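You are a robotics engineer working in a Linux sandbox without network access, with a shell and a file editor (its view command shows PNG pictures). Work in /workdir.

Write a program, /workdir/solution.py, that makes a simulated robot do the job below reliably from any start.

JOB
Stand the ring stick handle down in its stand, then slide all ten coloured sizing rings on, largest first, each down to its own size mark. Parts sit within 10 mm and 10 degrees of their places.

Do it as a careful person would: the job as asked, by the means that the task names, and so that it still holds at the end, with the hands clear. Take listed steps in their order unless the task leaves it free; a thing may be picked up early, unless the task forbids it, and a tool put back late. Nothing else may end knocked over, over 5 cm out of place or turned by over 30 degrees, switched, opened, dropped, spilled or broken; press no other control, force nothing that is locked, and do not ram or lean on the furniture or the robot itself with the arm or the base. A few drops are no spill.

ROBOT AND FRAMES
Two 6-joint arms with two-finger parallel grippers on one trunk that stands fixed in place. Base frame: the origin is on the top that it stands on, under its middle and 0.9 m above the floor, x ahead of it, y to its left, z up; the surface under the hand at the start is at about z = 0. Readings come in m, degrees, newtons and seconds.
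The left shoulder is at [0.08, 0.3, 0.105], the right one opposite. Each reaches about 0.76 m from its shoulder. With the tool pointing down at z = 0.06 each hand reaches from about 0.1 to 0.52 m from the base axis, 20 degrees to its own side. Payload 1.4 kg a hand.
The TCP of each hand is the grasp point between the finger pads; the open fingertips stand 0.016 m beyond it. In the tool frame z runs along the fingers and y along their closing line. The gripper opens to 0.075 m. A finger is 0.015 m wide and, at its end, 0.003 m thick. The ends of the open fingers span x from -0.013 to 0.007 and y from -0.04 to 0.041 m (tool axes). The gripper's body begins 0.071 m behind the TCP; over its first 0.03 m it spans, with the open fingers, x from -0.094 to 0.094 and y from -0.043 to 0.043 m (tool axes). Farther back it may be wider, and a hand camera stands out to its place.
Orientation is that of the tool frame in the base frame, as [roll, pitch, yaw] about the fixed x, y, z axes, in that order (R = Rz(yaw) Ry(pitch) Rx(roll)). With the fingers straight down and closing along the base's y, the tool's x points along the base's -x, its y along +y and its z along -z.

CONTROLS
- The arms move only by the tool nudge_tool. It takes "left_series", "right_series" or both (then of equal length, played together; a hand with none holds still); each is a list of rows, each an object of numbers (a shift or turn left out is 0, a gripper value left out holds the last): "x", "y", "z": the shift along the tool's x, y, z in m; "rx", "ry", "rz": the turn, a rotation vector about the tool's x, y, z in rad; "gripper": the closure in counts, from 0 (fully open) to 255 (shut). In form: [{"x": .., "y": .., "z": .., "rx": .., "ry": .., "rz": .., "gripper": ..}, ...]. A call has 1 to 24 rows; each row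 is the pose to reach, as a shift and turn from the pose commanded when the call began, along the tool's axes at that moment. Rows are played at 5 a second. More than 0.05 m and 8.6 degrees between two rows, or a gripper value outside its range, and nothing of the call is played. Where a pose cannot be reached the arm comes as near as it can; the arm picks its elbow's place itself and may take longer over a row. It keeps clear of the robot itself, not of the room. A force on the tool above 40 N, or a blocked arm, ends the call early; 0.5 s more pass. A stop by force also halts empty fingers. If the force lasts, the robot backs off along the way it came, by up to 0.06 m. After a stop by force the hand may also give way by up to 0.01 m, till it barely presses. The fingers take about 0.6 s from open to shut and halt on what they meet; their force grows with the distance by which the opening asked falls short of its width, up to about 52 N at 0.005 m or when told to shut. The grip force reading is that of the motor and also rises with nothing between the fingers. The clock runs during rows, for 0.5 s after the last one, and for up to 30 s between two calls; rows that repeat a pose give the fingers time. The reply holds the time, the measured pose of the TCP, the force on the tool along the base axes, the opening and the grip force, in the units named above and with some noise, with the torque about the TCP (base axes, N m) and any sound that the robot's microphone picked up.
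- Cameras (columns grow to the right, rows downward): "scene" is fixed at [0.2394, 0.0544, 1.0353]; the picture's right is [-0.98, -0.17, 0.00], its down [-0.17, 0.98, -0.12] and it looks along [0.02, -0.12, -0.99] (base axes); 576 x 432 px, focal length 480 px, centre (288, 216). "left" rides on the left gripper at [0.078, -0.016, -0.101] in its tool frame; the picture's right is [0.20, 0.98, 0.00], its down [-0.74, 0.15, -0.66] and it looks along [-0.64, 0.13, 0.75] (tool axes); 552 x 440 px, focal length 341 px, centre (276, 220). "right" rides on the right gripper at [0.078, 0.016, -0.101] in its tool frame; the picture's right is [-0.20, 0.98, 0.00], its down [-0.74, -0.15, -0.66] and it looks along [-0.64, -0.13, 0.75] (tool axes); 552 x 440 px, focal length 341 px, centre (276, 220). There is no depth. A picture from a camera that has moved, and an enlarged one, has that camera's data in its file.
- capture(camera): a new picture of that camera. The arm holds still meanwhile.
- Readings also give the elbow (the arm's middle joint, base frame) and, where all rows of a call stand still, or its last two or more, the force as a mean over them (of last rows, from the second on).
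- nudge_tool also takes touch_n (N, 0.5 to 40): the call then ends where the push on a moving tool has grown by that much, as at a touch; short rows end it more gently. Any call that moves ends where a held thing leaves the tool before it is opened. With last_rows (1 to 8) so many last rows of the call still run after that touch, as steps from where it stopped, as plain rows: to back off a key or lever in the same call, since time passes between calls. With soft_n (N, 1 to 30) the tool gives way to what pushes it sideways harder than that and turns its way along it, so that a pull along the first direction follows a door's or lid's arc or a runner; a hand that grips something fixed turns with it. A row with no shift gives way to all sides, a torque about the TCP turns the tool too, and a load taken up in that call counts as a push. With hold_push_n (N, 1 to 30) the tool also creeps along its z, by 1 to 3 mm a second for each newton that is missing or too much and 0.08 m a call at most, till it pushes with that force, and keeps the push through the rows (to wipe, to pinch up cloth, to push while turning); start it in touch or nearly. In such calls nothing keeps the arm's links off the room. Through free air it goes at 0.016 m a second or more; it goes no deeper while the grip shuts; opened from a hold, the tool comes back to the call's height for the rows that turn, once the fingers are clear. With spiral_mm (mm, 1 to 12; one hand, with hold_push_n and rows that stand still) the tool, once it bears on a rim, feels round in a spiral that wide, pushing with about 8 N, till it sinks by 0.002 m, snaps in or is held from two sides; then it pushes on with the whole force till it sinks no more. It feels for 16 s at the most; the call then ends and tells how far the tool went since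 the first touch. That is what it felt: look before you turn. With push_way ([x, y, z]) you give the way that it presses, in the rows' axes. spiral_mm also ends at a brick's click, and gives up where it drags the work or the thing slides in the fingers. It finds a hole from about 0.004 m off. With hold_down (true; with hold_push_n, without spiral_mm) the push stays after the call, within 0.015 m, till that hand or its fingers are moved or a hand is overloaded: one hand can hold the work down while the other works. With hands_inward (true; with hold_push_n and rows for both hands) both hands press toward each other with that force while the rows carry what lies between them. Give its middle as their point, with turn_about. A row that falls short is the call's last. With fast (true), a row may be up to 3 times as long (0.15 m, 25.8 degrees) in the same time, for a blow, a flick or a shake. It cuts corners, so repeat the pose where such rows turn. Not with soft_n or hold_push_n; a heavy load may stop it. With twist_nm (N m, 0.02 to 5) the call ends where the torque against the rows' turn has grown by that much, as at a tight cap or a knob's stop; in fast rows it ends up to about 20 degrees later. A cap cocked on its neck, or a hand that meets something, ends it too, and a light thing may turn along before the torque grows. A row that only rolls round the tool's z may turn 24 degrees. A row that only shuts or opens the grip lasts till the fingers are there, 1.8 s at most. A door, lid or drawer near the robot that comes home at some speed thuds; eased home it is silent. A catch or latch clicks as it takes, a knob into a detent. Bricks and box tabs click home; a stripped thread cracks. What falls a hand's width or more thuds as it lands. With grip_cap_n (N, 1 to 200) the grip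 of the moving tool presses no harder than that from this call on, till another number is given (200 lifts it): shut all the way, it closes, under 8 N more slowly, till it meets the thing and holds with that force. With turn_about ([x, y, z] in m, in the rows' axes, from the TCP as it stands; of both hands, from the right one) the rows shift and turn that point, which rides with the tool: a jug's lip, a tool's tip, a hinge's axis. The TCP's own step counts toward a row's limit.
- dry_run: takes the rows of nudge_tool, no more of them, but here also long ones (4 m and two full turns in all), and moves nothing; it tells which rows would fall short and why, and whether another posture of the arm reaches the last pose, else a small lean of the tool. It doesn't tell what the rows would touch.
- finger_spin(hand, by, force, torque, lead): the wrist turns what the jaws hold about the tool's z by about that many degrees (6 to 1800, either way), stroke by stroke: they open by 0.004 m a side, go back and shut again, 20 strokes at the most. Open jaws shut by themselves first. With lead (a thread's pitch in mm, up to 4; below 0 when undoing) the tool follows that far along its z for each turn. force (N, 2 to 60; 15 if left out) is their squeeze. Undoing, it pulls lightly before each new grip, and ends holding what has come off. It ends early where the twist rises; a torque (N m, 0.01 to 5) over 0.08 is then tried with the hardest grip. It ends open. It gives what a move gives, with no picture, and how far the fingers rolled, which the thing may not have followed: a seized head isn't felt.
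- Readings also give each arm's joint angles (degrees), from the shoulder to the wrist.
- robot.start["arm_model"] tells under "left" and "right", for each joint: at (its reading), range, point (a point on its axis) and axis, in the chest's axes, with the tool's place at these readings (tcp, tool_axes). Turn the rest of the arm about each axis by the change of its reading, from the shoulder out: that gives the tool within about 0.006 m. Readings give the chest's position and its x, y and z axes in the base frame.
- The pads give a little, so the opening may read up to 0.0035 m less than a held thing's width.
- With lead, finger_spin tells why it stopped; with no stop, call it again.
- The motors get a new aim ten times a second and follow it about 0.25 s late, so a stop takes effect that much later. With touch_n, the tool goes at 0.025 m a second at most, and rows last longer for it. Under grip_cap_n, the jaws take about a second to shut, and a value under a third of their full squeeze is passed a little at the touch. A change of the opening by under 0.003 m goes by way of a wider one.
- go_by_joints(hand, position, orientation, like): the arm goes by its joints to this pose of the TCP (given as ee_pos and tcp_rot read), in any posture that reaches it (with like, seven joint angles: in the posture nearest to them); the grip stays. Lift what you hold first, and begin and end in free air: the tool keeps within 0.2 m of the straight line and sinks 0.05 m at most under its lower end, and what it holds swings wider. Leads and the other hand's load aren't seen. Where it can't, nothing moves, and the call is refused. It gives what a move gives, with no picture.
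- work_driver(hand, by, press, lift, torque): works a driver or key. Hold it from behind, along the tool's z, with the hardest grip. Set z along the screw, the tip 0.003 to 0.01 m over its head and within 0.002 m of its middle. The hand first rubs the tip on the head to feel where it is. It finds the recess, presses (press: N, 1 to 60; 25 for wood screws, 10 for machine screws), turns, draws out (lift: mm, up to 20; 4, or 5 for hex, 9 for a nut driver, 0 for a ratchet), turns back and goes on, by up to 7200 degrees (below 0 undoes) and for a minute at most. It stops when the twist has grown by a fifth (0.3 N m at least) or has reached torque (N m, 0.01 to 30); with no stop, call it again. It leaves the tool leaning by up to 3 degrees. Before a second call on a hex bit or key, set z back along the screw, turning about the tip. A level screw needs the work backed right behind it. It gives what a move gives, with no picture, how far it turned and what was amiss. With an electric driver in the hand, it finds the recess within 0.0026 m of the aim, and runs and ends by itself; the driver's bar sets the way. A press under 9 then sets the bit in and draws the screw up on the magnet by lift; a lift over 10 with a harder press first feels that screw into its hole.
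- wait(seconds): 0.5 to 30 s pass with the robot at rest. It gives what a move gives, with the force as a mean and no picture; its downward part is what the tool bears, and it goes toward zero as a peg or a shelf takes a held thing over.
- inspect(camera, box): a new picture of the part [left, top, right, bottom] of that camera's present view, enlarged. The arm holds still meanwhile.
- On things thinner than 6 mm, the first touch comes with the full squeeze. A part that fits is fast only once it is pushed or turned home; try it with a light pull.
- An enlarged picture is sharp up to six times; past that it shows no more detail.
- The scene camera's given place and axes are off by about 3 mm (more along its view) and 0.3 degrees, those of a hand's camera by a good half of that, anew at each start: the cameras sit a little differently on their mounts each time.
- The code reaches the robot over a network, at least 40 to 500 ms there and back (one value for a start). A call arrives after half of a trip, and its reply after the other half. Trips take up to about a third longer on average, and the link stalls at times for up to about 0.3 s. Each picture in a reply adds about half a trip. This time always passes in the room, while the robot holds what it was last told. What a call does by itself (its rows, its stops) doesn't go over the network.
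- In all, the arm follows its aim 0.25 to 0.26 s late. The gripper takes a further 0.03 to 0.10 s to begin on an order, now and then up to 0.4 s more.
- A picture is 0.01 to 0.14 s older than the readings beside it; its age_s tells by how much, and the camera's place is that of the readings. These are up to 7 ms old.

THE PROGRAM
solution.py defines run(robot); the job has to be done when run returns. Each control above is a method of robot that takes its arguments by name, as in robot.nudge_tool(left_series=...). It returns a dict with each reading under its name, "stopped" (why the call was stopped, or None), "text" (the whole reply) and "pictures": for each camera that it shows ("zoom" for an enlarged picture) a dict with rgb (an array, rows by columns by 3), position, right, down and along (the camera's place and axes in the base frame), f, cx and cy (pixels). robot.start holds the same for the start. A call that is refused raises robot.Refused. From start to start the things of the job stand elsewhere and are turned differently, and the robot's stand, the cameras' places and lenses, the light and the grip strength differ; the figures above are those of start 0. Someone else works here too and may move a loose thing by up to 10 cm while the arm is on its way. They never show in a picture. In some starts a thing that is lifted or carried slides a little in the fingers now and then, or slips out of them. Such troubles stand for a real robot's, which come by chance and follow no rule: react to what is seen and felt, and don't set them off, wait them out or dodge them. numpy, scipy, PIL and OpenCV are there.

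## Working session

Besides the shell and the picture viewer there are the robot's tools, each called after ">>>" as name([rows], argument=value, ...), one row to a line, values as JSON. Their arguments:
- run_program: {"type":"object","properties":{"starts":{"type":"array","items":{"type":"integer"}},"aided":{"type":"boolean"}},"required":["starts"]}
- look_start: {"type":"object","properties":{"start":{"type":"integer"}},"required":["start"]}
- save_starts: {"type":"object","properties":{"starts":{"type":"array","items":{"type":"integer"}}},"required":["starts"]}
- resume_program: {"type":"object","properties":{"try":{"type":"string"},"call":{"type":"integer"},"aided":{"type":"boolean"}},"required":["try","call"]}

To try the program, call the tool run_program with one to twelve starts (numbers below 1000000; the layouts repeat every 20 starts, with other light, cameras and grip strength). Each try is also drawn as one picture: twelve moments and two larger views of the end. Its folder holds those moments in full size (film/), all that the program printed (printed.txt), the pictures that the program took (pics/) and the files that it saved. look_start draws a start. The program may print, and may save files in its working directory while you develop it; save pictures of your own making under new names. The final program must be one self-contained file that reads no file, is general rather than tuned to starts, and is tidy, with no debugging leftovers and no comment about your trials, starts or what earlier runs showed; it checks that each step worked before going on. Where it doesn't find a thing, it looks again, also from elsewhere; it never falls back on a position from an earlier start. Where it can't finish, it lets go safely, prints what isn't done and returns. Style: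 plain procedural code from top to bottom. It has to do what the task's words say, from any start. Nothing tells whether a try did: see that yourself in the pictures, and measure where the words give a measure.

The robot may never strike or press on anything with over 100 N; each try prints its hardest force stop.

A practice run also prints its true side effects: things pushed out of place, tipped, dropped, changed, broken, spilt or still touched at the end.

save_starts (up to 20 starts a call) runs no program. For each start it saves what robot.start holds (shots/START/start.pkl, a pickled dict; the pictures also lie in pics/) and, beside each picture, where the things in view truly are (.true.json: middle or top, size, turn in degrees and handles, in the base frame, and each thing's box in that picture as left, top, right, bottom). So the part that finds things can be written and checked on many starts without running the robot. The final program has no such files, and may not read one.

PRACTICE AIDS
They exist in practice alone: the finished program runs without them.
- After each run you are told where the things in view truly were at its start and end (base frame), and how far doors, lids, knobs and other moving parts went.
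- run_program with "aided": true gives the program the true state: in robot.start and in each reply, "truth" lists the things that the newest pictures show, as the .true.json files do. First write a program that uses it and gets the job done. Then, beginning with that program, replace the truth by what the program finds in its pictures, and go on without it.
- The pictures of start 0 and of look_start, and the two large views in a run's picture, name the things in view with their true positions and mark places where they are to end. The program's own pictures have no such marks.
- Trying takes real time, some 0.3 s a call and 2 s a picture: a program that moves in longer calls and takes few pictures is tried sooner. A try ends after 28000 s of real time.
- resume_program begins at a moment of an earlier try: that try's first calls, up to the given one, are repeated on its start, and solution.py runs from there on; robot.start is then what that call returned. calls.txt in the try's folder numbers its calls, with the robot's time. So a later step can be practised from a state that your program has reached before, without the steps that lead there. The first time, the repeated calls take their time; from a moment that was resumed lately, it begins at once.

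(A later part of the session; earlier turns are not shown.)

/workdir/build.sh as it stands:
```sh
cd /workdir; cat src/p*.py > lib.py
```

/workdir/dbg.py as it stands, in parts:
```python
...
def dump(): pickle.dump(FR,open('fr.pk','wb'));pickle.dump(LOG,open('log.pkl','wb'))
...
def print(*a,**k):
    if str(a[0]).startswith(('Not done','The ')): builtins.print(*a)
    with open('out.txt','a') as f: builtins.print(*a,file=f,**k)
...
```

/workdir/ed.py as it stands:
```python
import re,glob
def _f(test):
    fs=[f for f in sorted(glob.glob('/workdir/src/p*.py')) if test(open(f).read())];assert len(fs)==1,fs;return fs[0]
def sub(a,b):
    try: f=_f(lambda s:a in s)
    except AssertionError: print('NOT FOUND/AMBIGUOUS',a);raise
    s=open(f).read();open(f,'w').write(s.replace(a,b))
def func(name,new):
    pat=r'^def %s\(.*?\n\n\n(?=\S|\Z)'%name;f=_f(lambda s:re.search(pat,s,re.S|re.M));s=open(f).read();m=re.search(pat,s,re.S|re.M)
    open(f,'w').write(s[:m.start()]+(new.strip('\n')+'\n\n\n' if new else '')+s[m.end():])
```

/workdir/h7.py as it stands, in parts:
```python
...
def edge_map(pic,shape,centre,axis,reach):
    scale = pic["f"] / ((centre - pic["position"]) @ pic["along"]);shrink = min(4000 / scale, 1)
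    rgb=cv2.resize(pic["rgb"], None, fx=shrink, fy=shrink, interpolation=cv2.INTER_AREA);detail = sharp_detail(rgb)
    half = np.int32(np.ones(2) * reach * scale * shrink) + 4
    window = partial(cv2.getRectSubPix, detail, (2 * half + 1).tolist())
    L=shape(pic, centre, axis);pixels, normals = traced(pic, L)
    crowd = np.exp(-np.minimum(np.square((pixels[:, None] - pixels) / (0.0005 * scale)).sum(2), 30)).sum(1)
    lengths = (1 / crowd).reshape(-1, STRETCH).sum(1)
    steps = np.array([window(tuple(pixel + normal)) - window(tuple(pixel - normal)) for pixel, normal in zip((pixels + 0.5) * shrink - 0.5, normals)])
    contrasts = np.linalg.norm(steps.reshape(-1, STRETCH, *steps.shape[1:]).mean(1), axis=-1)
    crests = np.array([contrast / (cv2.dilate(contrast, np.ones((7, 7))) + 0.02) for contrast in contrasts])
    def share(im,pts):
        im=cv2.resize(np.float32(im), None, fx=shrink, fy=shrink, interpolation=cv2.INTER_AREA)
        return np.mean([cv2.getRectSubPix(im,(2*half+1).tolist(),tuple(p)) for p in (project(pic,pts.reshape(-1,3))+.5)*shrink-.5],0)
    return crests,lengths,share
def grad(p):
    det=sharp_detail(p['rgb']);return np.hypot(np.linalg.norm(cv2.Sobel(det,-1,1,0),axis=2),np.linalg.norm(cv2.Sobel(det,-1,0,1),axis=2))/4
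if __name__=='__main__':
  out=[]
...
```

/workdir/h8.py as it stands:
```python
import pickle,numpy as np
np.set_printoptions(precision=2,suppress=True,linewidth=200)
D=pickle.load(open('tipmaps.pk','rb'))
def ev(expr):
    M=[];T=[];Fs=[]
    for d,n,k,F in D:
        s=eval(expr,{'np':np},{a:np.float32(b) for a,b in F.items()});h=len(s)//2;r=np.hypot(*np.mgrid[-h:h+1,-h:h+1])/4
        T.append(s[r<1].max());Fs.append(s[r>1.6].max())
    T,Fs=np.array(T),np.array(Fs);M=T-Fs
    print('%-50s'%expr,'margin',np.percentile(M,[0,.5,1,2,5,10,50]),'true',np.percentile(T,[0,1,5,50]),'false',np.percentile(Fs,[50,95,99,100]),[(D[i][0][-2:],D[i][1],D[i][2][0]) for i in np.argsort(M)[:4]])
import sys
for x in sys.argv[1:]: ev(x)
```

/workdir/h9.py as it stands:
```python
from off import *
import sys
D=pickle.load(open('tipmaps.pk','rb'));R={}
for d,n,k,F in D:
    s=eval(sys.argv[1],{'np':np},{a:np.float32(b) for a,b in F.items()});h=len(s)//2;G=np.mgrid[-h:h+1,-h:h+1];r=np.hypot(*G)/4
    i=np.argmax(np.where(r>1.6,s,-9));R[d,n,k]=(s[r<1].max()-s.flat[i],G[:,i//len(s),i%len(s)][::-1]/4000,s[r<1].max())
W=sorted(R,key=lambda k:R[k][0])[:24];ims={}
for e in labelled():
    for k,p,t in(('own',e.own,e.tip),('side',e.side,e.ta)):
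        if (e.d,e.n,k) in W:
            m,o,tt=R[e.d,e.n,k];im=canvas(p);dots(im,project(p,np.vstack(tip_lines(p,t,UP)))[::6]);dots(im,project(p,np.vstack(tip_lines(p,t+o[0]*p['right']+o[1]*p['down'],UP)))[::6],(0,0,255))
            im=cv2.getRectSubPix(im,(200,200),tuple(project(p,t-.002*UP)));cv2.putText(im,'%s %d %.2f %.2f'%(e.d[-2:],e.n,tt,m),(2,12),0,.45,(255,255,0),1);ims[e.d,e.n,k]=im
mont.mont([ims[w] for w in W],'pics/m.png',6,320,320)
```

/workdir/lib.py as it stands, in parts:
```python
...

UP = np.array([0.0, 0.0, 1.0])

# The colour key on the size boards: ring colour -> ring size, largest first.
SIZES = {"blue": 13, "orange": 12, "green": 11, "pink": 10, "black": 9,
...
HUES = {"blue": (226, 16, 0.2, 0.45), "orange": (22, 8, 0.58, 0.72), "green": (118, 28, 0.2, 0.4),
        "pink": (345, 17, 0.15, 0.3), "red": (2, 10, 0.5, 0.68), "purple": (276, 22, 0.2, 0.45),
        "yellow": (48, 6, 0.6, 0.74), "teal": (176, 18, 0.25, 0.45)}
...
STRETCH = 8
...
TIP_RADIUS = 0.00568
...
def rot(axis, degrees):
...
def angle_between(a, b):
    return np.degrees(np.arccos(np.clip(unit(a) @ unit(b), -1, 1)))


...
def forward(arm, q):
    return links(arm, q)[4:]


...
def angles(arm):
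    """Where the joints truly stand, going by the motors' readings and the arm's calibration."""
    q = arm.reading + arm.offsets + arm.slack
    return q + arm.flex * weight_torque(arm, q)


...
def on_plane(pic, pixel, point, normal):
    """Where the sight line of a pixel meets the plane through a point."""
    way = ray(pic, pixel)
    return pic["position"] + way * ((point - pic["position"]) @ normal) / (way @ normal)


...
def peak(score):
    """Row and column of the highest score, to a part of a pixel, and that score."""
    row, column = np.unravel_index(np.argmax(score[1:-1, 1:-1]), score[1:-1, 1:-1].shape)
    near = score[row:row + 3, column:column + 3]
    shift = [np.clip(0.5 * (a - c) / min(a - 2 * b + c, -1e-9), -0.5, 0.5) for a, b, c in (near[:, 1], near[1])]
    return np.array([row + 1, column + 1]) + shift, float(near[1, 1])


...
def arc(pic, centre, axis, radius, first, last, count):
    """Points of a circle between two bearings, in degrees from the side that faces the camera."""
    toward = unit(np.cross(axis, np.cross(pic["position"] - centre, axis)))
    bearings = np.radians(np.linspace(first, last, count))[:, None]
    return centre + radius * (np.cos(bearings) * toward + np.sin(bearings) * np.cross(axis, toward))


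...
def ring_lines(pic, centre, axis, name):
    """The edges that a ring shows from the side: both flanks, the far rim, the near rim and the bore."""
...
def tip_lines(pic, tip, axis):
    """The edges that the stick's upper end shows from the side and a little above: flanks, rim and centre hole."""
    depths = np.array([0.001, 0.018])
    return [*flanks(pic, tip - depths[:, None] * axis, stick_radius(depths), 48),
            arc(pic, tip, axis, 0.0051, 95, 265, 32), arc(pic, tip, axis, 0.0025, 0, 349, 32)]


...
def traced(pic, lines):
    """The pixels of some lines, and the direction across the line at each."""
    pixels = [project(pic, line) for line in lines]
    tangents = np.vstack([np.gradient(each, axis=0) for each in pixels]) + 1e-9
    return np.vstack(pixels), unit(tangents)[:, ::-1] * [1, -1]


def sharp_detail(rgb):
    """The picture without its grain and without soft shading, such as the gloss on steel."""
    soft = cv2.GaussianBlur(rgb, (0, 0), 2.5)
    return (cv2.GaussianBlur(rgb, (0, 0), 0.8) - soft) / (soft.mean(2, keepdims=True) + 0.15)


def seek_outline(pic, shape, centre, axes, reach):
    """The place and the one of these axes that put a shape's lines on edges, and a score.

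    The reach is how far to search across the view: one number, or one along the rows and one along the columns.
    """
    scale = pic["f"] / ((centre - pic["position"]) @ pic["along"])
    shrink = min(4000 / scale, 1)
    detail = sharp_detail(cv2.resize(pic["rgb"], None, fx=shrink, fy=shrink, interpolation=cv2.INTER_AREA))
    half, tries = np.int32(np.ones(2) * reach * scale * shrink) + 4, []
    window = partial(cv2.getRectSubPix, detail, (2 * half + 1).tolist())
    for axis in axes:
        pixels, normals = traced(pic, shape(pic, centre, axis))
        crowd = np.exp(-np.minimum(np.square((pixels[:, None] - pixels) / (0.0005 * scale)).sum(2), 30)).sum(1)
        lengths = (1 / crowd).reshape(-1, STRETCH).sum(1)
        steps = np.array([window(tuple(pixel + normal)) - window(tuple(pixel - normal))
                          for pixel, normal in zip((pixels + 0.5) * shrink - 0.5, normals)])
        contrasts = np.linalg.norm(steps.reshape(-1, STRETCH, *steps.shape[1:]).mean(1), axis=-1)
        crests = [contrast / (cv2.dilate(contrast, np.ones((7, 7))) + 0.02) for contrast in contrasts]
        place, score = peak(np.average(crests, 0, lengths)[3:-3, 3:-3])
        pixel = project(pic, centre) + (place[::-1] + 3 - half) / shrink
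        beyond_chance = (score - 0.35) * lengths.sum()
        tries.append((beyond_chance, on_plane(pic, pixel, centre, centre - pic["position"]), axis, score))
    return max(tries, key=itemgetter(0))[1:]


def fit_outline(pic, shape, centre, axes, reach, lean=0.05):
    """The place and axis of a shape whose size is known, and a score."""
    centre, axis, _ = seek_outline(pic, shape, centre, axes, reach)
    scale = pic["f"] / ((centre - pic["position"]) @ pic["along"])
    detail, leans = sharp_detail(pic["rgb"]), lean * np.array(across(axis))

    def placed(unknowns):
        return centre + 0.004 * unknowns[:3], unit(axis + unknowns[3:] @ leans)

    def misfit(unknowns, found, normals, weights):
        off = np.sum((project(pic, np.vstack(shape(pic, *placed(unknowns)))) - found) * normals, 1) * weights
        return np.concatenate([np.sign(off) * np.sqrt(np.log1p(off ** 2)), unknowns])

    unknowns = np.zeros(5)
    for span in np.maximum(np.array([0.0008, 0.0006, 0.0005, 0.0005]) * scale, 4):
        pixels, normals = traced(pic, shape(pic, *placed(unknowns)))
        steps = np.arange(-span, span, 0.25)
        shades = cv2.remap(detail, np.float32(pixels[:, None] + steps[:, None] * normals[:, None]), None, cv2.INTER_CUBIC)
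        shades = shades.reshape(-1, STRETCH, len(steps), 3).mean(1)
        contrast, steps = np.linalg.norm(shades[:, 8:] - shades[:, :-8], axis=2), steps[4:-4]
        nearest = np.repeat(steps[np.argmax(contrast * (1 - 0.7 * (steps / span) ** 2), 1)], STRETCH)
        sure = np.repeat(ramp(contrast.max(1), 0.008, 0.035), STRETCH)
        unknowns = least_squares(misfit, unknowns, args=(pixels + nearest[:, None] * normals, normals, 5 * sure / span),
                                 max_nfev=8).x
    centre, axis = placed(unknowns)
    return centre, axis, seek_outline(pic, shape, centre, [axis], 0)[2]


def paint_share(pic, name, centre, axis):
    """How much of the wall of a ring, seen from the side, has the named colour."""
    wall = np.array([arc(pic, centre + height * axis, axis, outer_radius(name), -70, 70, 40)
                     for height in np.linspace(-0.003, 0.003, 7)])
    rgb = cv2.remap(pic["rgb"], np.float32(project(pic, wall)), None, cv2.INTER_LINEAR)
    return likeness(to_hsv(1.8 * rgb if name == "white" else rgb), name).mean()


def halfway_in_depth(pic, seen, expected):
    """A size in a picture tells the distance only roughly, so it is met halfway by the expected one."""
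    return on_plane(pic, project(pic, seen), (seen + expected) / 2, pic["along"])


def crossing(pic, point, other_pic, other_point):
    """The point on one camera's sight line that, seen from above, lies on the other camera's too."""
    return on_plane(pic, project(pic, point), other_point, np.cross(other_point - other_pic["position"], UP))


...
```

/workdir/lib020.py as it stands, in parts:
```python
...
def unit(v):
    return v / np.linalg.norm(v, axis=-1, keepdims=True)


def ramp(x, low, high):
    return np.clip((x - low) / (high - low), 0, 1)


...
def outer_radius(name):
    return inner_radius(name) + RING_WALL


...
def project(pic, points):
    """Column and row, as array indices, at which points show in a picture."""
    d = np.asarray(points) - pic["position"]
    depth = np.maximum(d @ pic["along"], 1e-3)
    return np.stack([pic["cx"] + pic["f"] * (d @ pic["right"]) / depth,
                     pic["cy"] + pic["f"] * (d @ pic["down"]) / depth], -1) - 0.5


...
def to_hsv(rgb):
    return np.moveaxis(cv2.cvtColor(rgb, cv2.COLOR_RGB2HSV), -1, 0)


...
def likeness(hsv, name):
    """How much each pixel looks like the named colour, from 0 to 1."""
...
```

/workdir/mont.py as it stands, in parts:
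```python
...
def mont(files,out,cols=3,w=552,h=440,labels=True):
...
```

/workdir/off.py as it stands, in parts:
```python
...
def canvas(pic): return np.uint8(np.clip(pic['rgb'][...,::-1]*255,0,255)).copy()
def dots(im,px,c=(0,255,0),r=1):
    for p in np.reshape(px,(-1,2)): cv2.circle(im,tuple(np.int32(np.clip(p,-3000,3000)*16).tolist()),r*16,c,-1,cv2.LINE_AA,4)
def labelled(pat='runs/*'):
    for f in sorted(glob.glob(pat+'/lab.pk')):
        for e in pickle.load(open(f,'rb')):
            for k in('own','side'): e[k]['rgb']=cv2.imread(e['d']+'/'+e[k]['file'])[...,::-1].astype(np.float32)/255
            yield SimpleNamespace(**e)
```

View /workdir/pics/m.png

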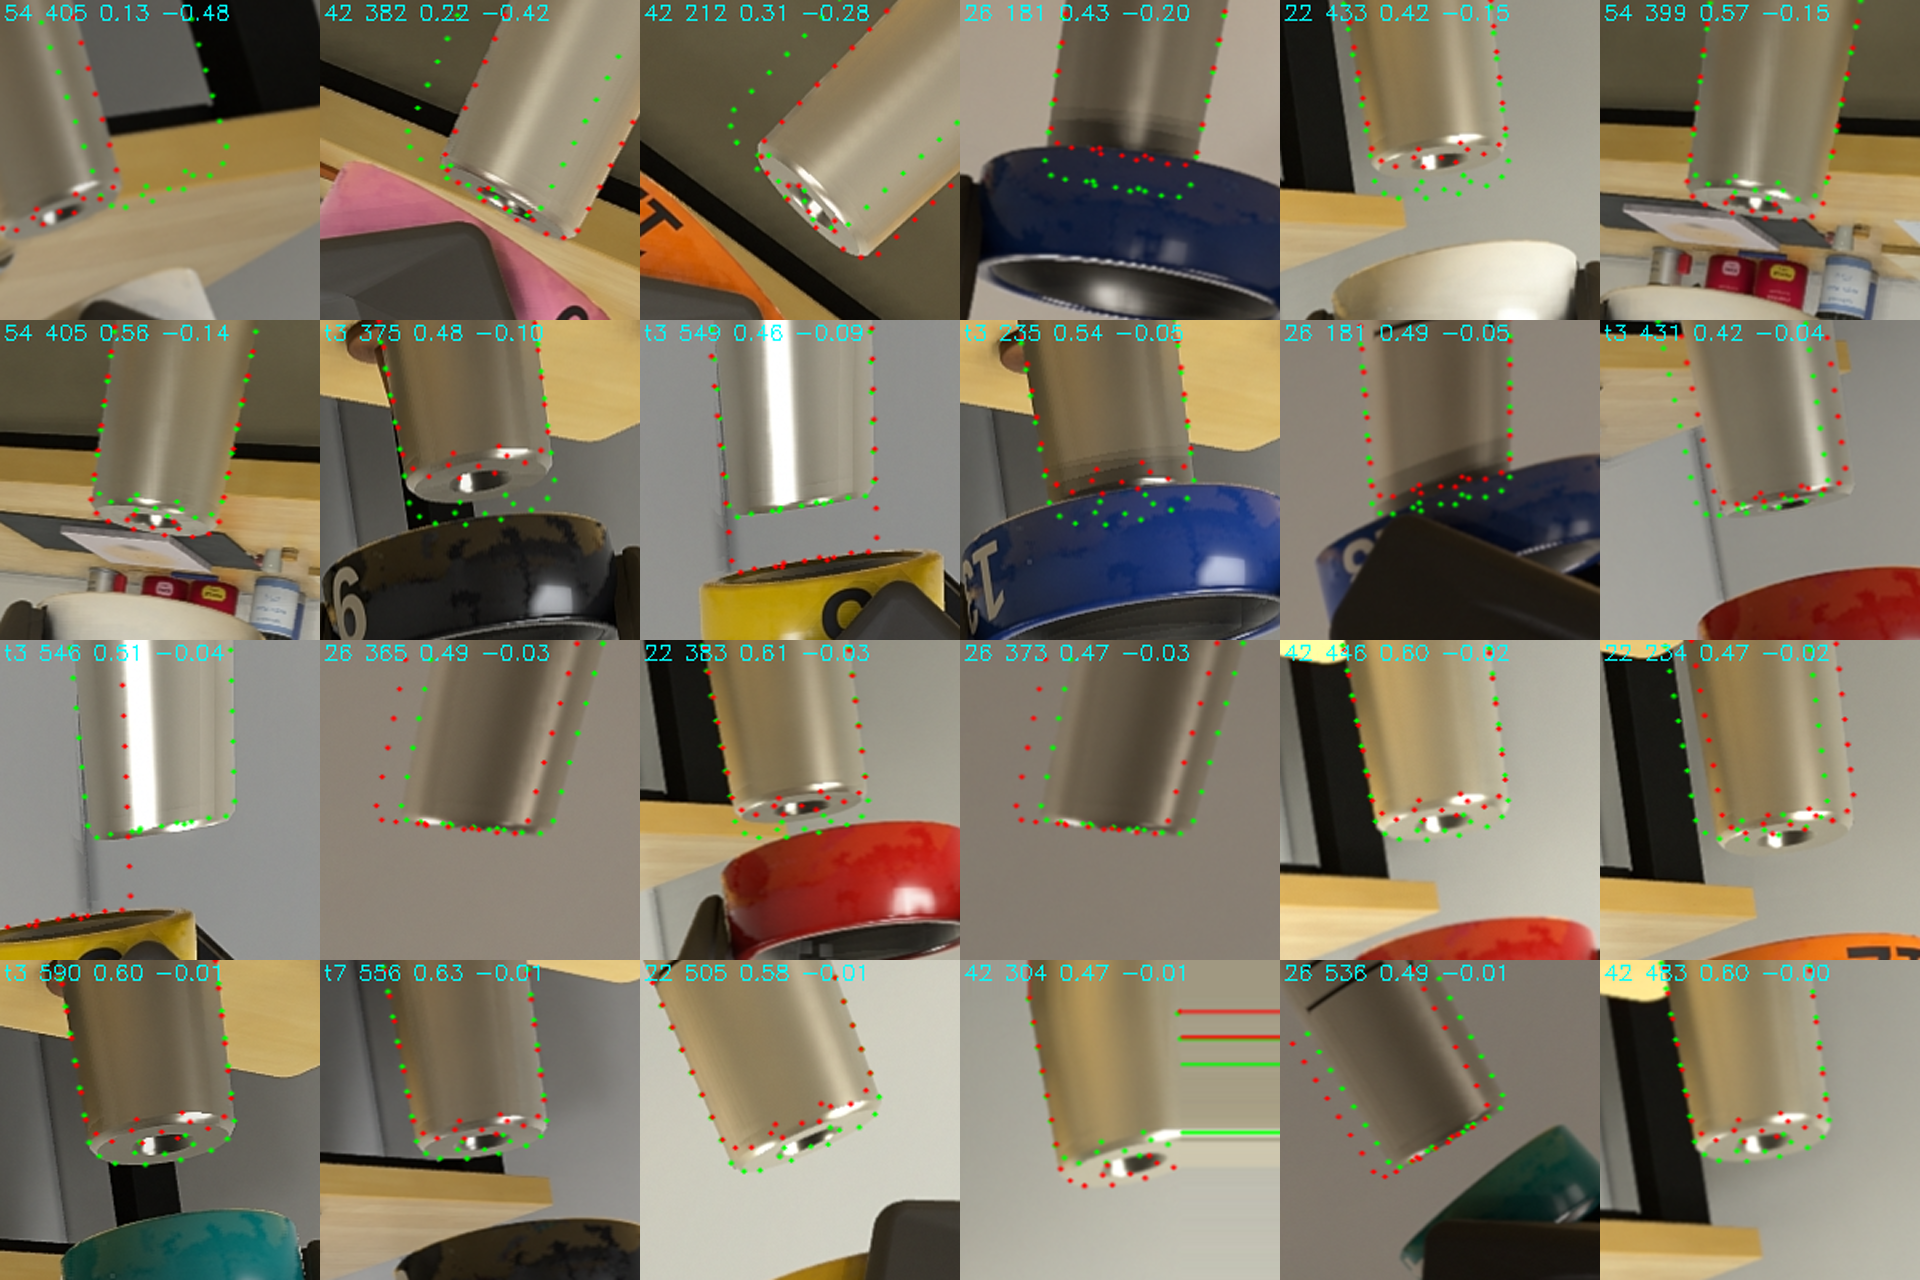

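```bash
cd /workdir && cat > h10.py <<'E'
from h7 import *
def like(p,n):
    if n=='white':
        h,s,v=to_hsv(p['rgb']);return ramp(s,.42,.28)*ramp(v,.2,.35)*ramp(grad(p),.08,.03)
    return likeness(to_hsv(p['rgb']),n)
def wall(p,c,a,n):
    toward = unit(np.cross(a, np.cross(p["position"] - c, a)));s=np.linspace(-.93,.93,20)[:,None]
    return np.array([c+h*a+outer_radius(n)*(np.sqrt(1-s*s)*toward+s*np.cross(a,toward)) for h in np.linspace(-.0032,.0032,7)])
if __name__=='__main__':
  out=[];O=[]
  for i,e in enumerate(labelled()):
    if e.name=='white' and e.tilt>10: continue
    p=e.side;c,l,share=edge_map(p,partial(gripped_ring_lines,name=e.name),e.ra,e.axis,.012)
    F=dict(e=np.average(c,0,l),flank=np.average(c[:6],0,l[:6]),top=np.average(c[6:],0,l[6:]),col=share(like(p,e.name),wall(p,e.ra,e.axis,e.name)))
    out.append((e.d,e.n,'side',{a:np.float16(b[3:-3,3:-3]) for a,b in F.items()}))
    def off(p,a,b): return (project(p,a)-project(p,b))/p['f']*((b-p['position'])@p['along'])*1e3
    O.append([*off(e.own,e.tip,e.tip0),*off(p,e.ra,e.ring),*off(p,e.ta,e.tip0)])
    if i%6==0: print(e.d[-2:],e.n,e.grip.arm.hand[0],np.round(O[-1],1))
  pickle.dump(out,open('ringmaps.pk','wb'));print(np.std(O,0),abs(np.array(O)).max(0))
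E
OMP_NUM_THREADS=1 python3 h10.py; sed 's/tipmaps/ringmaps/' h8.py > h8r.py; python3 h8r.py e e+.5*col e+col e+2*col "(flank+top)/2" "(flank+top)/2+.5*col" "(flank+top)/2+col"
sed -e 's/tipmaps/ringmaps/' -e "s/(('own',e.own,e.tip),('side',e.side,e.ta))/(('side',e.side,e.ra),)/" -e 's/tip_lines/gripped_ring_lines/g' -e 's/,UP)/,e.axis,e.name)/g' -e 's/::6/::3/g' -e 's/200,200/240,240/' h9.py > h9r.py; python3 h9r.py e+.5*col
```

```text
26 174 l [ 0.1 -0.3  0.3 -0.2 -1.2 -0.4]
26 258 l [-2.7 -1.4  1.3 -0.  -0.8 -0.9]
26 365 l [-3.4 -2.   1.5  0.8 -1.  -0.5]
26 487 l [-2.  -0.9  0.5 -0.8 -1.  -1.3]
t3 235 r [-0.2 -0.1 -2.9 -2.2 -2.5 -3.8]
t3 338 r [ 1.1 -1.8 -4.7  1.4  0.5  0.6]
t3 412 r [ 1.2  0.1 -4.1  0.8 -0.6 -0.3]
t3 437 r [ 0.9 -0.4 -3.6  0.1 -1.1 -0.4]
t3 546 r [ 1.1  0.1 -8.2 -2.5 -4.3 -3.6]
22 230 r [-2.8 -1.5  2.1  1.5  4.1  1.9]
22 304 r [-2.3 -0.6  0.9  0.2  2.4  0.7]
22 351 l [ 0.  -0.2 -2.   0.8 -3.3 -0.9]
22 433 r [-1.7  3.2  1.8 -2.9  0.9  0.9]
22 505 l [ 0.6 -0.7 -1.3  1.4 -2.6  1. ]
22 556 l [ 0.6 -0.1  0.7  0.2 -2.8 -0.3]
t3 178 r [ 0.4  0.5 -2.6 -0.8 -0.2 -0.8]
t3 282 r [-0.7  0.3 -0.7 -1.9  1.7 -2.3]
t3 390 l [ 0.2  0.3  1.8 -1.   0.1 -0.5]
t3 476 r [ 0.2  0.1 -2.9  0.2  1.9  1. ]
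34 271 l [-1.9 -1.1  1.9  0.   0.7 -0.8]
34 373 l [-2.  -1.5  3.5 -0.7 -1.5 -1. ]
t7 390 l [ 0.  -0.3  1.2  0.2 -3.2 -1.8]
t7 462 l [ 2.3  0.3  0.5  0.6 -3.3  0.4]
t7 556 r [-3.6 -0.6  0.4 -1.   4.  -2.3]
t7 615 l [ 1.1 -0.2 -1.   0.4 -3.2 -2.4]
t7 697 r [-2.1 -0.5 -4.7 -2.2 -1.6 -3.2]
t7 752 l [ 1.1 -0.1  1.8  1.4 -2.3  0. ]
42 208 r [-2.  -4.3 -5.8 -1.4 -1.6 -1.8]
42 256 r [-0.5 -2.9  1.6  0.7  1.7 -3.8]
42 282 r [ 0.1 -4.5 -7.  -0.4 -2.6 -1.4]
42 333 r [-1.4 -3.4  0.4 -0.6  1.5 -4.6]
42 414 l [-0.7 -0.4  2.4  0.2 -0.  -2.4]
42 511 l [-1.5 -0.2 -1.4 -1.3 -1.8 -3.3]
42 605 l [ 0.4  0.2  0.9 -0.4 -0.2 -0.4]
54 208 l [ 0.1 -2.3  0.1  1.3 -1.  -2.4]
54 372 l [ 1.4 -3.5  2.5  2.5 -1.1 -1.3]
[1.371 1.296 2.554 1.389 1.888 1.486] [3.991 4.495 8.85  3.846 8.427 4.637]
e                                                  margin [-0.12 -0.1  -0.06 -0.03  0.03  0.04  0.21] true [0.38 0.41 0.52 0.74] false [0.52 0.6  0.63 0.66] [('22', 347, 's'), ('54', 405, 's'), ('54', 399, 's'), ('54', 308, 's')]
e+.5*col                                           margin [-0.21 -0.16 -0.05 -0.02  0.04  0.08  0.24] true [0.61 0.7  0.74 0.97] false [0.72 0.93 1.01 1.03] [('54', 399, 's'), ('54', 405, 's'), ('22', 347, 's'), ('t3', 390, 's')]
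e+col                                              margin [-0.42 -0.31 -0.3  -0.22 -0.06  0.07  0.26] true [0.77 0.82 0.94 1.21] false [0.96 1.36 1.44 1.47] [('54', 399, 's'), ('t3', 390, 's'), ('54', 405, 's'), ('t7', 653, 's')]
e+2*col                                            margin [-0.89 -0.87 -0.85 -0.78 -0.39  0.01  0.29] true [1.03 1.11 1.19 1.71] false [1.43 2.24 2.39 2.42] [('t3', 390, 's'), ('54', 399, 's'), ('t7', 653, 's'), ('t7', 648, 's')]
(flank+top)/2                                      margin [-0.13 -0.07 -0.06 -0.03  0.03  0.06  0.19] true [0.35 0.4  0.52 0.71] false [0.51 0.57 0.6  0.64] [('54', 405, 's'), ('54', 300, 's'), ('22', 347, 's'), ('54', 308, 's')]
(flank+top)/2+.5*col                               margin [-0.17 -0.16 -0.04 -0.02  0.04  0.1   0.23] true [0.62 0.68 0.74 0.95] false [0.71 0.95 0.99 1.04] [('54', 405, 's'), ('54', 399, 's'), ('22', 347, 's'), ('42', 212, 's')]
(flank+top)/2+col                                  margin [-0.38 -0.33 -0.29 -0.22 -0.07  0.07  0.26] true [0.79 0.82 0.92 1.19] false [0.93 1.38 1.47 1.49] [('54', 399, 's'), ('54', 405, 's'), ('t3', 390, 's'), ('t7', 653, 's')]
```

View /workdir/pics/m.png

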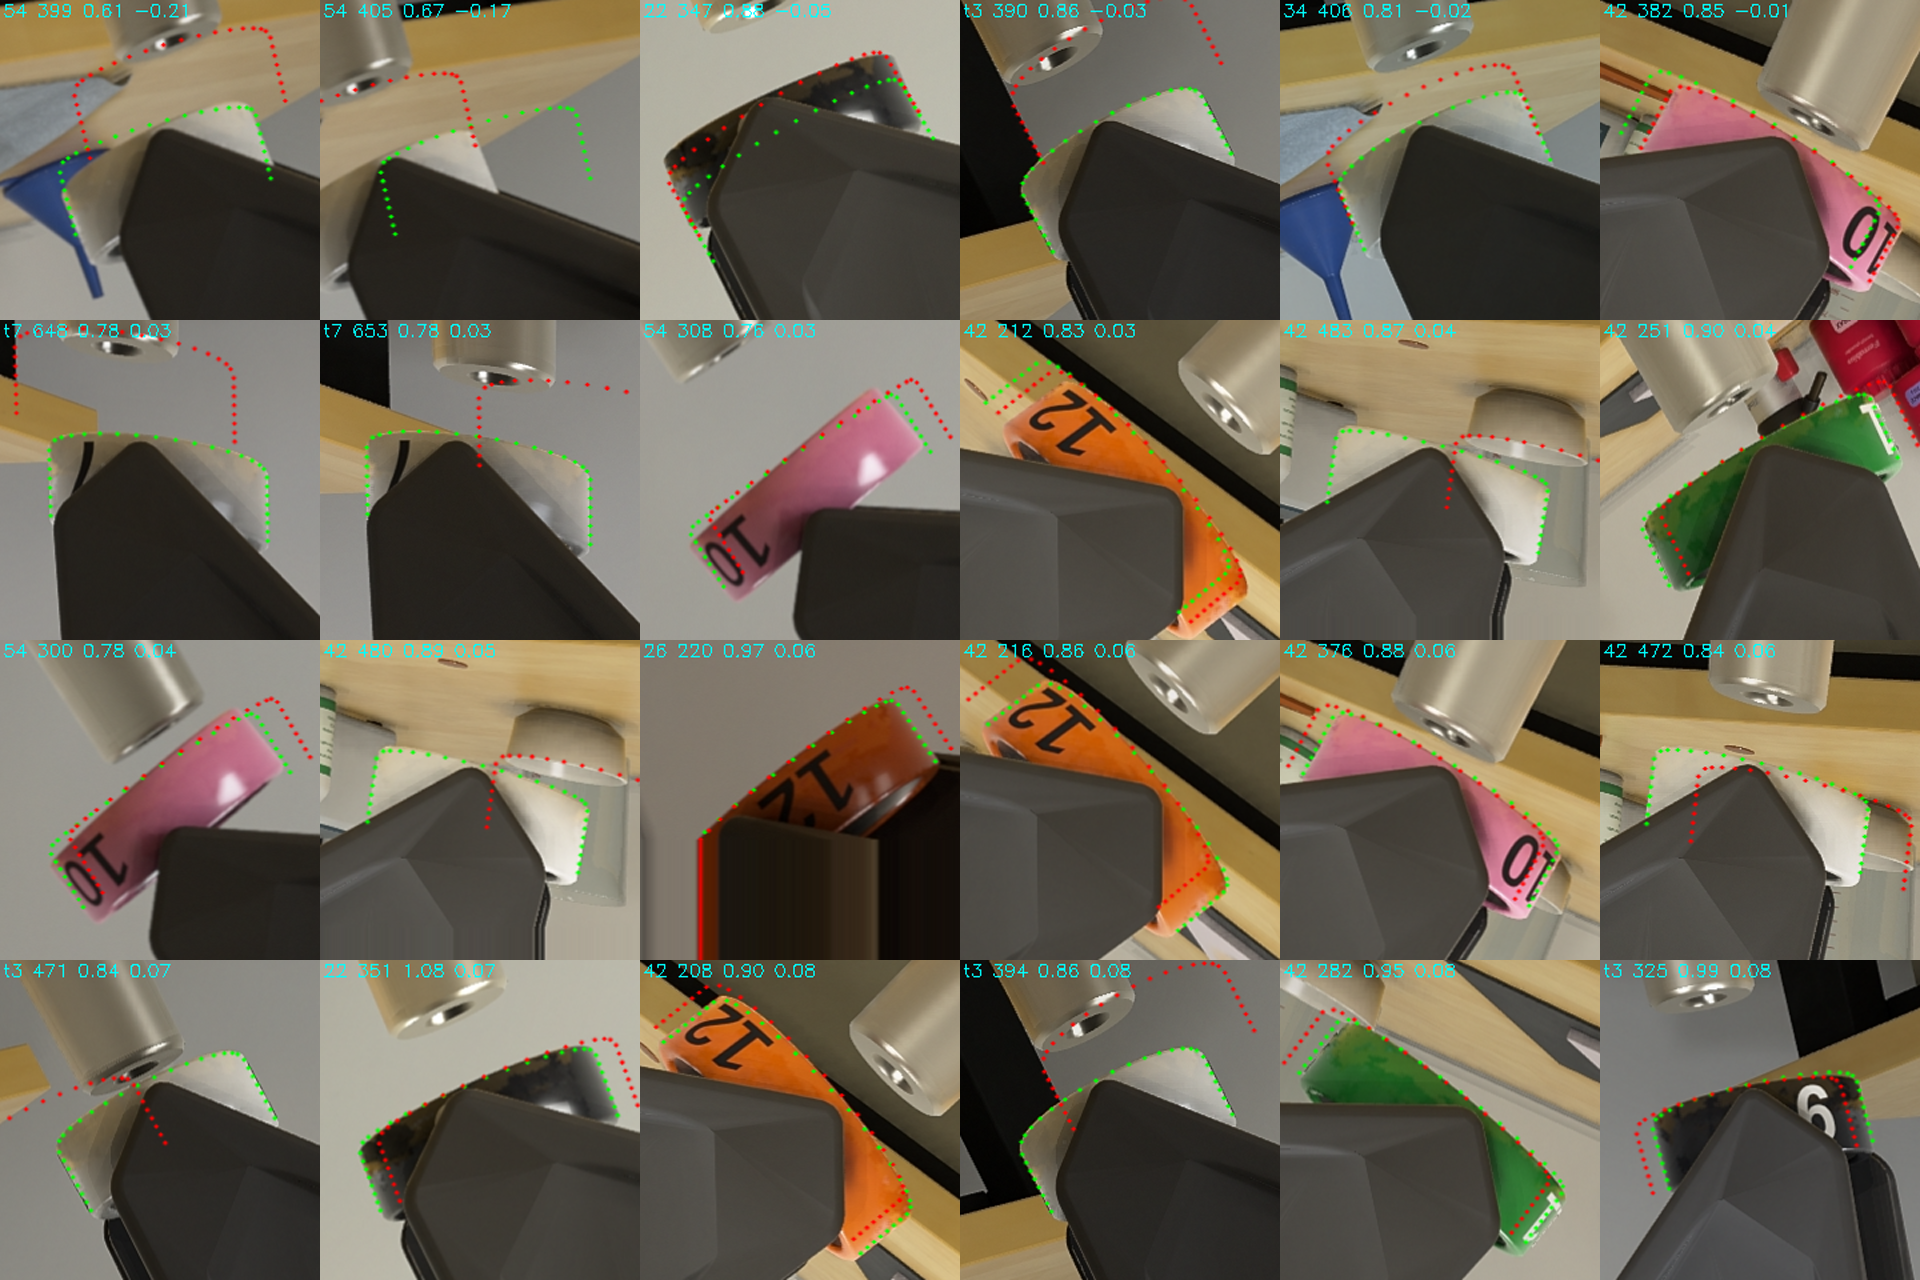

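```bash
cd /workdir && cp -r src src_020 && python3 - <<'E'
from ed import *
func('sharp_detail','''
def sharp_detail(rgb):
    """The picture without its grain and without soft shading, such as the gloss on steel; colours count double."""
    soft = cv2.GaussianBlur(rgb, (0, 0), 2.5)
    detail = (cv2.GaussianBlur(rgb, (0, 0), 0.8) - soft) / (soft.mean(2, keepdims=True) + 0.15)
    return P['chroma'] * detail - (P['chroma'] - 1) * detail.mean(2, keepdims=True)


def wall_likeness(rgb, name):
    """How much each pixel of a close-up looks like the wall of the named ring, or like the stick's bare steel."""
    _, sat, value = hsv = to_hsv(rgb)
    if name not in ("white", "steel"):
        return np.float32(likeness(hsv, name))
    slopes = np.linalg.norm(np.dstack(np.gradient(sharp_detail(rgb), axis=(0, 1))), axis=2)
    palest = 0.28 if name == "white" else 0.55
    return np.float32(ramp(sat, palest + 0.14, palest) * ramp(value, 0.12, 0.28) * ramp(slopes, P['g'] * 0.04, P['g'] * 0.015))


def wall_pixels(pic, name, centre, axis):
    """Pixels spread over the near wall of the named ring, or over the bare steel under the stick's tip."""
    radius, heights = (TIP_RADIUS, (-0.013, -0.002)) if name == "steel" else (outer_radius(name), (-0.003, 0.003))
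    return project(pic, np.vstack([arc(pic, centre + height * axis, axis, radius, -55, 55, 14)
                                   for height in np.linspace(*heights, 9)]))


def paint_share(pic, name, centre, axis):
    """How much of the wall of a ring, seen from the side, has the named colour."""
    return map_coordinates(wall_likeness(pic["rgb"], name), wall_pixels(pic, name, centre, axis).T[::-1], order=1).mean()
''')
s=open('src/p2_vision.py').read()
i=s.rindex('def paint_share');j=s.index('def halfway_in_depth')
open('src/p2_vision.py','w').write(s[:i]+s[j:])
func('seek_outline','''
def edge_scores(pic, detail, lines, scale, half):
    """For each shift of some lines by up to so many pixels, the share of their length that then lies on edges."""
    window = partial(cv2.getRectSubPix, detail, (2 * half + 7).tolist())
    pixels, normals = traced(pic, lines)
    crowd = np.exp(-np.minimum(np.square((pixels[:, None] - pixels) / (0.0005 * scale)).sum(2), 30)).sum(1)
    lengths = (1 / crowd).reshape(-1, STRETCH).sum(1)
    steps = np.array([window(tuple(pixel + normal)) - window(tuple(pixel - normal))
                      for pixel, normal in zip(pixels, normals)])
    contrasts = np.linalg.norm(steps.reshape(-1, STRETCH, *steps.shape[1:]).mean(1), axis=-1)
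    crests = [contrast / (cv2.dilate(contrast, np.ones((7, 7))) + P['floor']) for contrast in contrasts]
    return np.average(crests, 0, lengths)[3:-3, 3:-3], lengths.sum()


def seek_outline(pic, shape, centre, axes, reach, wall=None):
    """The place and the one of these axes that put a shape's lines on edges, and a score.

    The reach is how far to search across the view: one number, or one along the rows and one along the columns.
    Of two places that fit, the one wins whose wall looks as it should and which is nearer to the expected one.
    """
    scale = pic["f"] / ((centre - pic["position"]) @ pic["along"])
    shrink = min(4000 / scale, 1)
    shrunk = partial(cv2.resize, dsize=None, fx=shrink, fy=shrink, interpolation=cv2.INTER_AREA)
    small = dict(pic, **{key: shrink * pic[key] for key in ("f", "cx", "cy")})
    detail, like = sharp_detail(shrunk(pic["rgb"])), wall and shrunk(wall_likeness(pic["rgb"], wall))
    half, tries = np.int32(np.ones(2) * reach * scale * shrink) + 1, []
    straying = np.square(np.mgrid[-half[1]:half[1] + 1, -half[0]:half[0] + 1] / (P['stray'] * scale * shrink)).sum(0)
    for axis in axes:
        scores, length = edge_scores(small, detail, shape(small, centre, axis), scale * shrink, half)
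        merit = scores - straying
        if wall:
            shares = np.mean([cv2.getRectSubPix(like, (2 * half + 1).tolist(), tuple(pixel))
                              for pixel in wall_pixels(small, wall, centre, axis)], 0)
            merit += P['w' + wall if wall in ('white', 'steel') else 'wcol'] * (shares - P['base'])
        place, best = peak(merit)
        seen = on_plane(small, project(small, centre) + place[::-1] - half, centre, centre - pic["position"])
        tries.append(((best - 0.35) * length, seen, axis, scores[tuple(np.round(place).astype(int))]))
    return max(tries, key=itemgetter(0))[1:]
''')
sub('''def fit_outline(pic, shape, centre, axes, reach, lean=0.05):''','''def fit_outline(pic, shape, centre, axes, reach, lean=0.05, wall=None):''')
sub("centre, axis, _ = seek_outline(pic, shape, centre, axes, reach)","centre, axis, _ = seek_outline(pic, shape, centre, axes, reach, wall)")
sub("UP = np.array([0.0, 0.0, 1.0])\n","UP = np.array([0.0, 0.0, 1.0])\nP=dict(chroma=2,g=1,floor=.02,stray=.025,wwhite=1,wsteel=1,wcol=.5,base=.8)  # DEBUG\n")
E
sh build.sh; cat > e2e.py <<'E'
from off import *
import lib,sys
lib.print=lambda *a,**k:None
E=[e for e in labelled() if not(e.name=='white' and e.tilt>10)]
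for spec in sys.argv[1:]:
  P0=dict(P);P.update(eval('dict(%s)'%spec));rng=np.random.default_rng(0);errs=[];bad=[];ims=[]
  for e in E:
    own,side,g,n=e.own,e.side,copy(e.grip),e.name;N=P.get('noise',.0015)
    tcp,axes=forward(g.arm,angles(g.arm));exp=tcp+axes@(g.hold+rng.normal(0,N,3)*[.7,0,.7])
    leans=[axes@rot('y',p)@g.axis for p in range(-30,31,3)]
    ring,axis,os_=fit_outline(own,partial(ring_lines,name=n),exp,leans,(.0025,.007),.02,n);ring=halfway_in_depth(own,ring,exp)
    t0=e.tip0+rng.normal(0,N,3)
    tip,_,ts=fit_outline(own,tip_lines,t0,[UP],.011,.01,'steel');tip=halfway_in_depth(own,tip,t0)
    ta,_,ss=fit_outline(side,tip_lines,t0,[UP],.011,.01,'steel')
    ta=on_plane(side,project(side,ta),tip,side['along'])
    ra,_,rs=fit_outline(side,partial(gripped_ring_lines,name=n),ring+(ta-tip)*[.5,.5,1],[axis],.009,.01,n if n in HUES or P.get('sw') else None)
    dd=crossing(own,ring,side,ra)-crossing(own,tip,side,ta);d2=crossing(side,ra,own,ring)-crossing(side,ta,own,tip)
    er=np.array([*(dd-e.tr),d2[2]-dd[2]])*1e3;errs.append([*er,os_,ts,rs,ss,angle_between(axis,UP)-e.tilt])
    if abs(er[:2]).max()>1.7 or abs(er[2])>3 or abs(errs[-1][-1])>5:
        bad.append('%s/%d %s %s %s %d'%(e.d[-2:],e.n,n,er.round(1),np.round([os_,ts,rs,ss],2),errs[-1][-1]))
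        for p,r,t,k in((own,ring,tip,5),(side,ra,ta,3)):
            im=canvas(p);dots(im,project(p,np.vstack(ring_lines(p,r,axis,n)[:k]))[::2]);dots(im,project(p,np.vstack(tip_lines(p,t,UP)))[::2],(255,0,0));cv2.putText(im,'%s %d'%(e.d[-2:],e.n),(5,25),0,.8,(255,255,0),2);ims.append(im)
  errs=np.array(errs);print('##',spec,len(errs),'bad',len(bad),'sd',errs.std(0),'p1',np.percentile(errs,1,axis=0)[4:8]);print(*bad[:10],sep='\n',flush=True)
  if ims: mont.mont(ims[:12],'pics/m.png',4,480,383)
  P.clear();P.update(P0)
E
export OMP_NUM_THREADS=1; time (python3 e2e.py "chroma=1,wwhite=0,wsteel=0,wcol=0,stray=9" "chroma=1" > l1.txt 2>&1 & python3 e2e.py chroma=3 chroma=2 > l2.txt 2>&1; wait); cat l1.txt l2.txt
```

```text
## chroma=1,wwhite=0,wsteel=0,wcol=0,stray=9 211 bad 29 sd [1.399 0.776 1.742 2.496 0.055 0.085 0.105 0.082 3.106] p1 [0.476 0.516 0.456 0.479]
26/215 orange [-12.6   0.4  -2.7  -2.9] [0.75 0.82 0.76 0.48] 0
26/443 purple [ 0.2  0.8 -3.9  3.7] [0.7  0.76 0.9  0.7 ] 0
26/453 purple [ 0.1 -1.2 -2.4 -5.9] [0.45 0.78 0.42 0.67] -10
t3/427 red [ 0.1 -0.9  6.4 -7.2] [0.71 0.61 0.86 0.8 ] 0
t3/431 red [-0.3  0.  -7.1  6.7] [0.69 0.44 0.79 0.76] -1
t3/434 red [ 0.7  0.1  6.4 -6.6] [0.7  0.61 0.84 0.76] 0
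22/191 blue [ 0.2 -0.8  5.1  2.3] [0.67 0.65 0.89 0.59] 0
22/230 orange [-0.3  0.4 -6.4  7.5] [0.71 0.61 0.83 0.72] 0
22/304 pink [-4.6  4.3  0.4 -0.2] [0.69 0.6  0.77 0.76] -1
22/351 black [-0.  -0.6 -2.7  4.8] [0.6  0.81 0.54 0.62] 9
## chroma=1 211 bad 4 sd [0.518 0.545 0.957 1.267 0.053 0.083 0.098 0.077 1.428] p1 [0.543 0.491 0.487 0.483]
26/365 red [-1.7 -0.   0.2 -0.7] [0.76 0.84 0.78 0.47] 0
22/351 black [-0.6  0.6  1.   0.7] [0.45 0.81 0.48 0.62] 12
22/433 white [ 0.8 -0.6  3.4 -3.6] [0.66 0.64 0.73 0.63] 0
22/591 teal [ 0.7  0.7  1.1 -0.3] [0.55 0.83 0.48 0.7 ] 11
## chroma=3 211 bad 6 sd [0.447 0.51  0.996 1.237 0.061 0.084 0.099 0.058 2.828] p1 [0.482 0.598 0.498 0.615]
t3/477 white [-0.9  0.7  5.4 -3.2] [0.47 0.6  0.49 0.69] 27
t3/516 purple [-0.6 -0.5  0.8 -3.1] [0.57 0.69 0.5  0.68] 14
22/351 black [-0.3  0.3  1.2  1.1] [0.47 0.88 0.61 0.67] 13
22/433 white [ 0.8 -0.6  4.  -3.8] [0.71 0.73 0.76 0.66] 0
22/587 teal [0.7 0.1 1.1 0.5] [0.59 0.89 0.5  0.72] 16
22/591 teal [0.8 0.4 0.9 0.3] [0.62 0.89 0.54 0.72] 11
## chroma=2 211 bad 6 sd [0.524 0.539 0.95  1.294 0.056 0.083 0.094 0.065 1.448] p1 [0.526 0.563 0.483 0.574]
22/351 black [-0.6  0.6  1.1  0.7] [0.44 0.86 0.48 0.65] 13
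22/433 white [ 0.8 -0.6  4.  -3.8] [0.69 0.71 0.75 0.64] 0
22/591 teal [ 0.4  0.8  1.2 -0.5] [0.59 0.87 0.46 0.71] 11
42/212 orange [-2.6 -2.   0.6 -2.1] [0.79 0.69 0.65 0.82] 0
42/472 white [ 2.8  1.8 -0.1  0.2] [0.71 0.74 0.5  0.79] -1
54/171 blue [-0.1  0.1 -3.3  4.8] [0.74 0.73 0.79 0.67] 0
real	4m12.578s
user	8m17.370s
sys	0m2.285s
```

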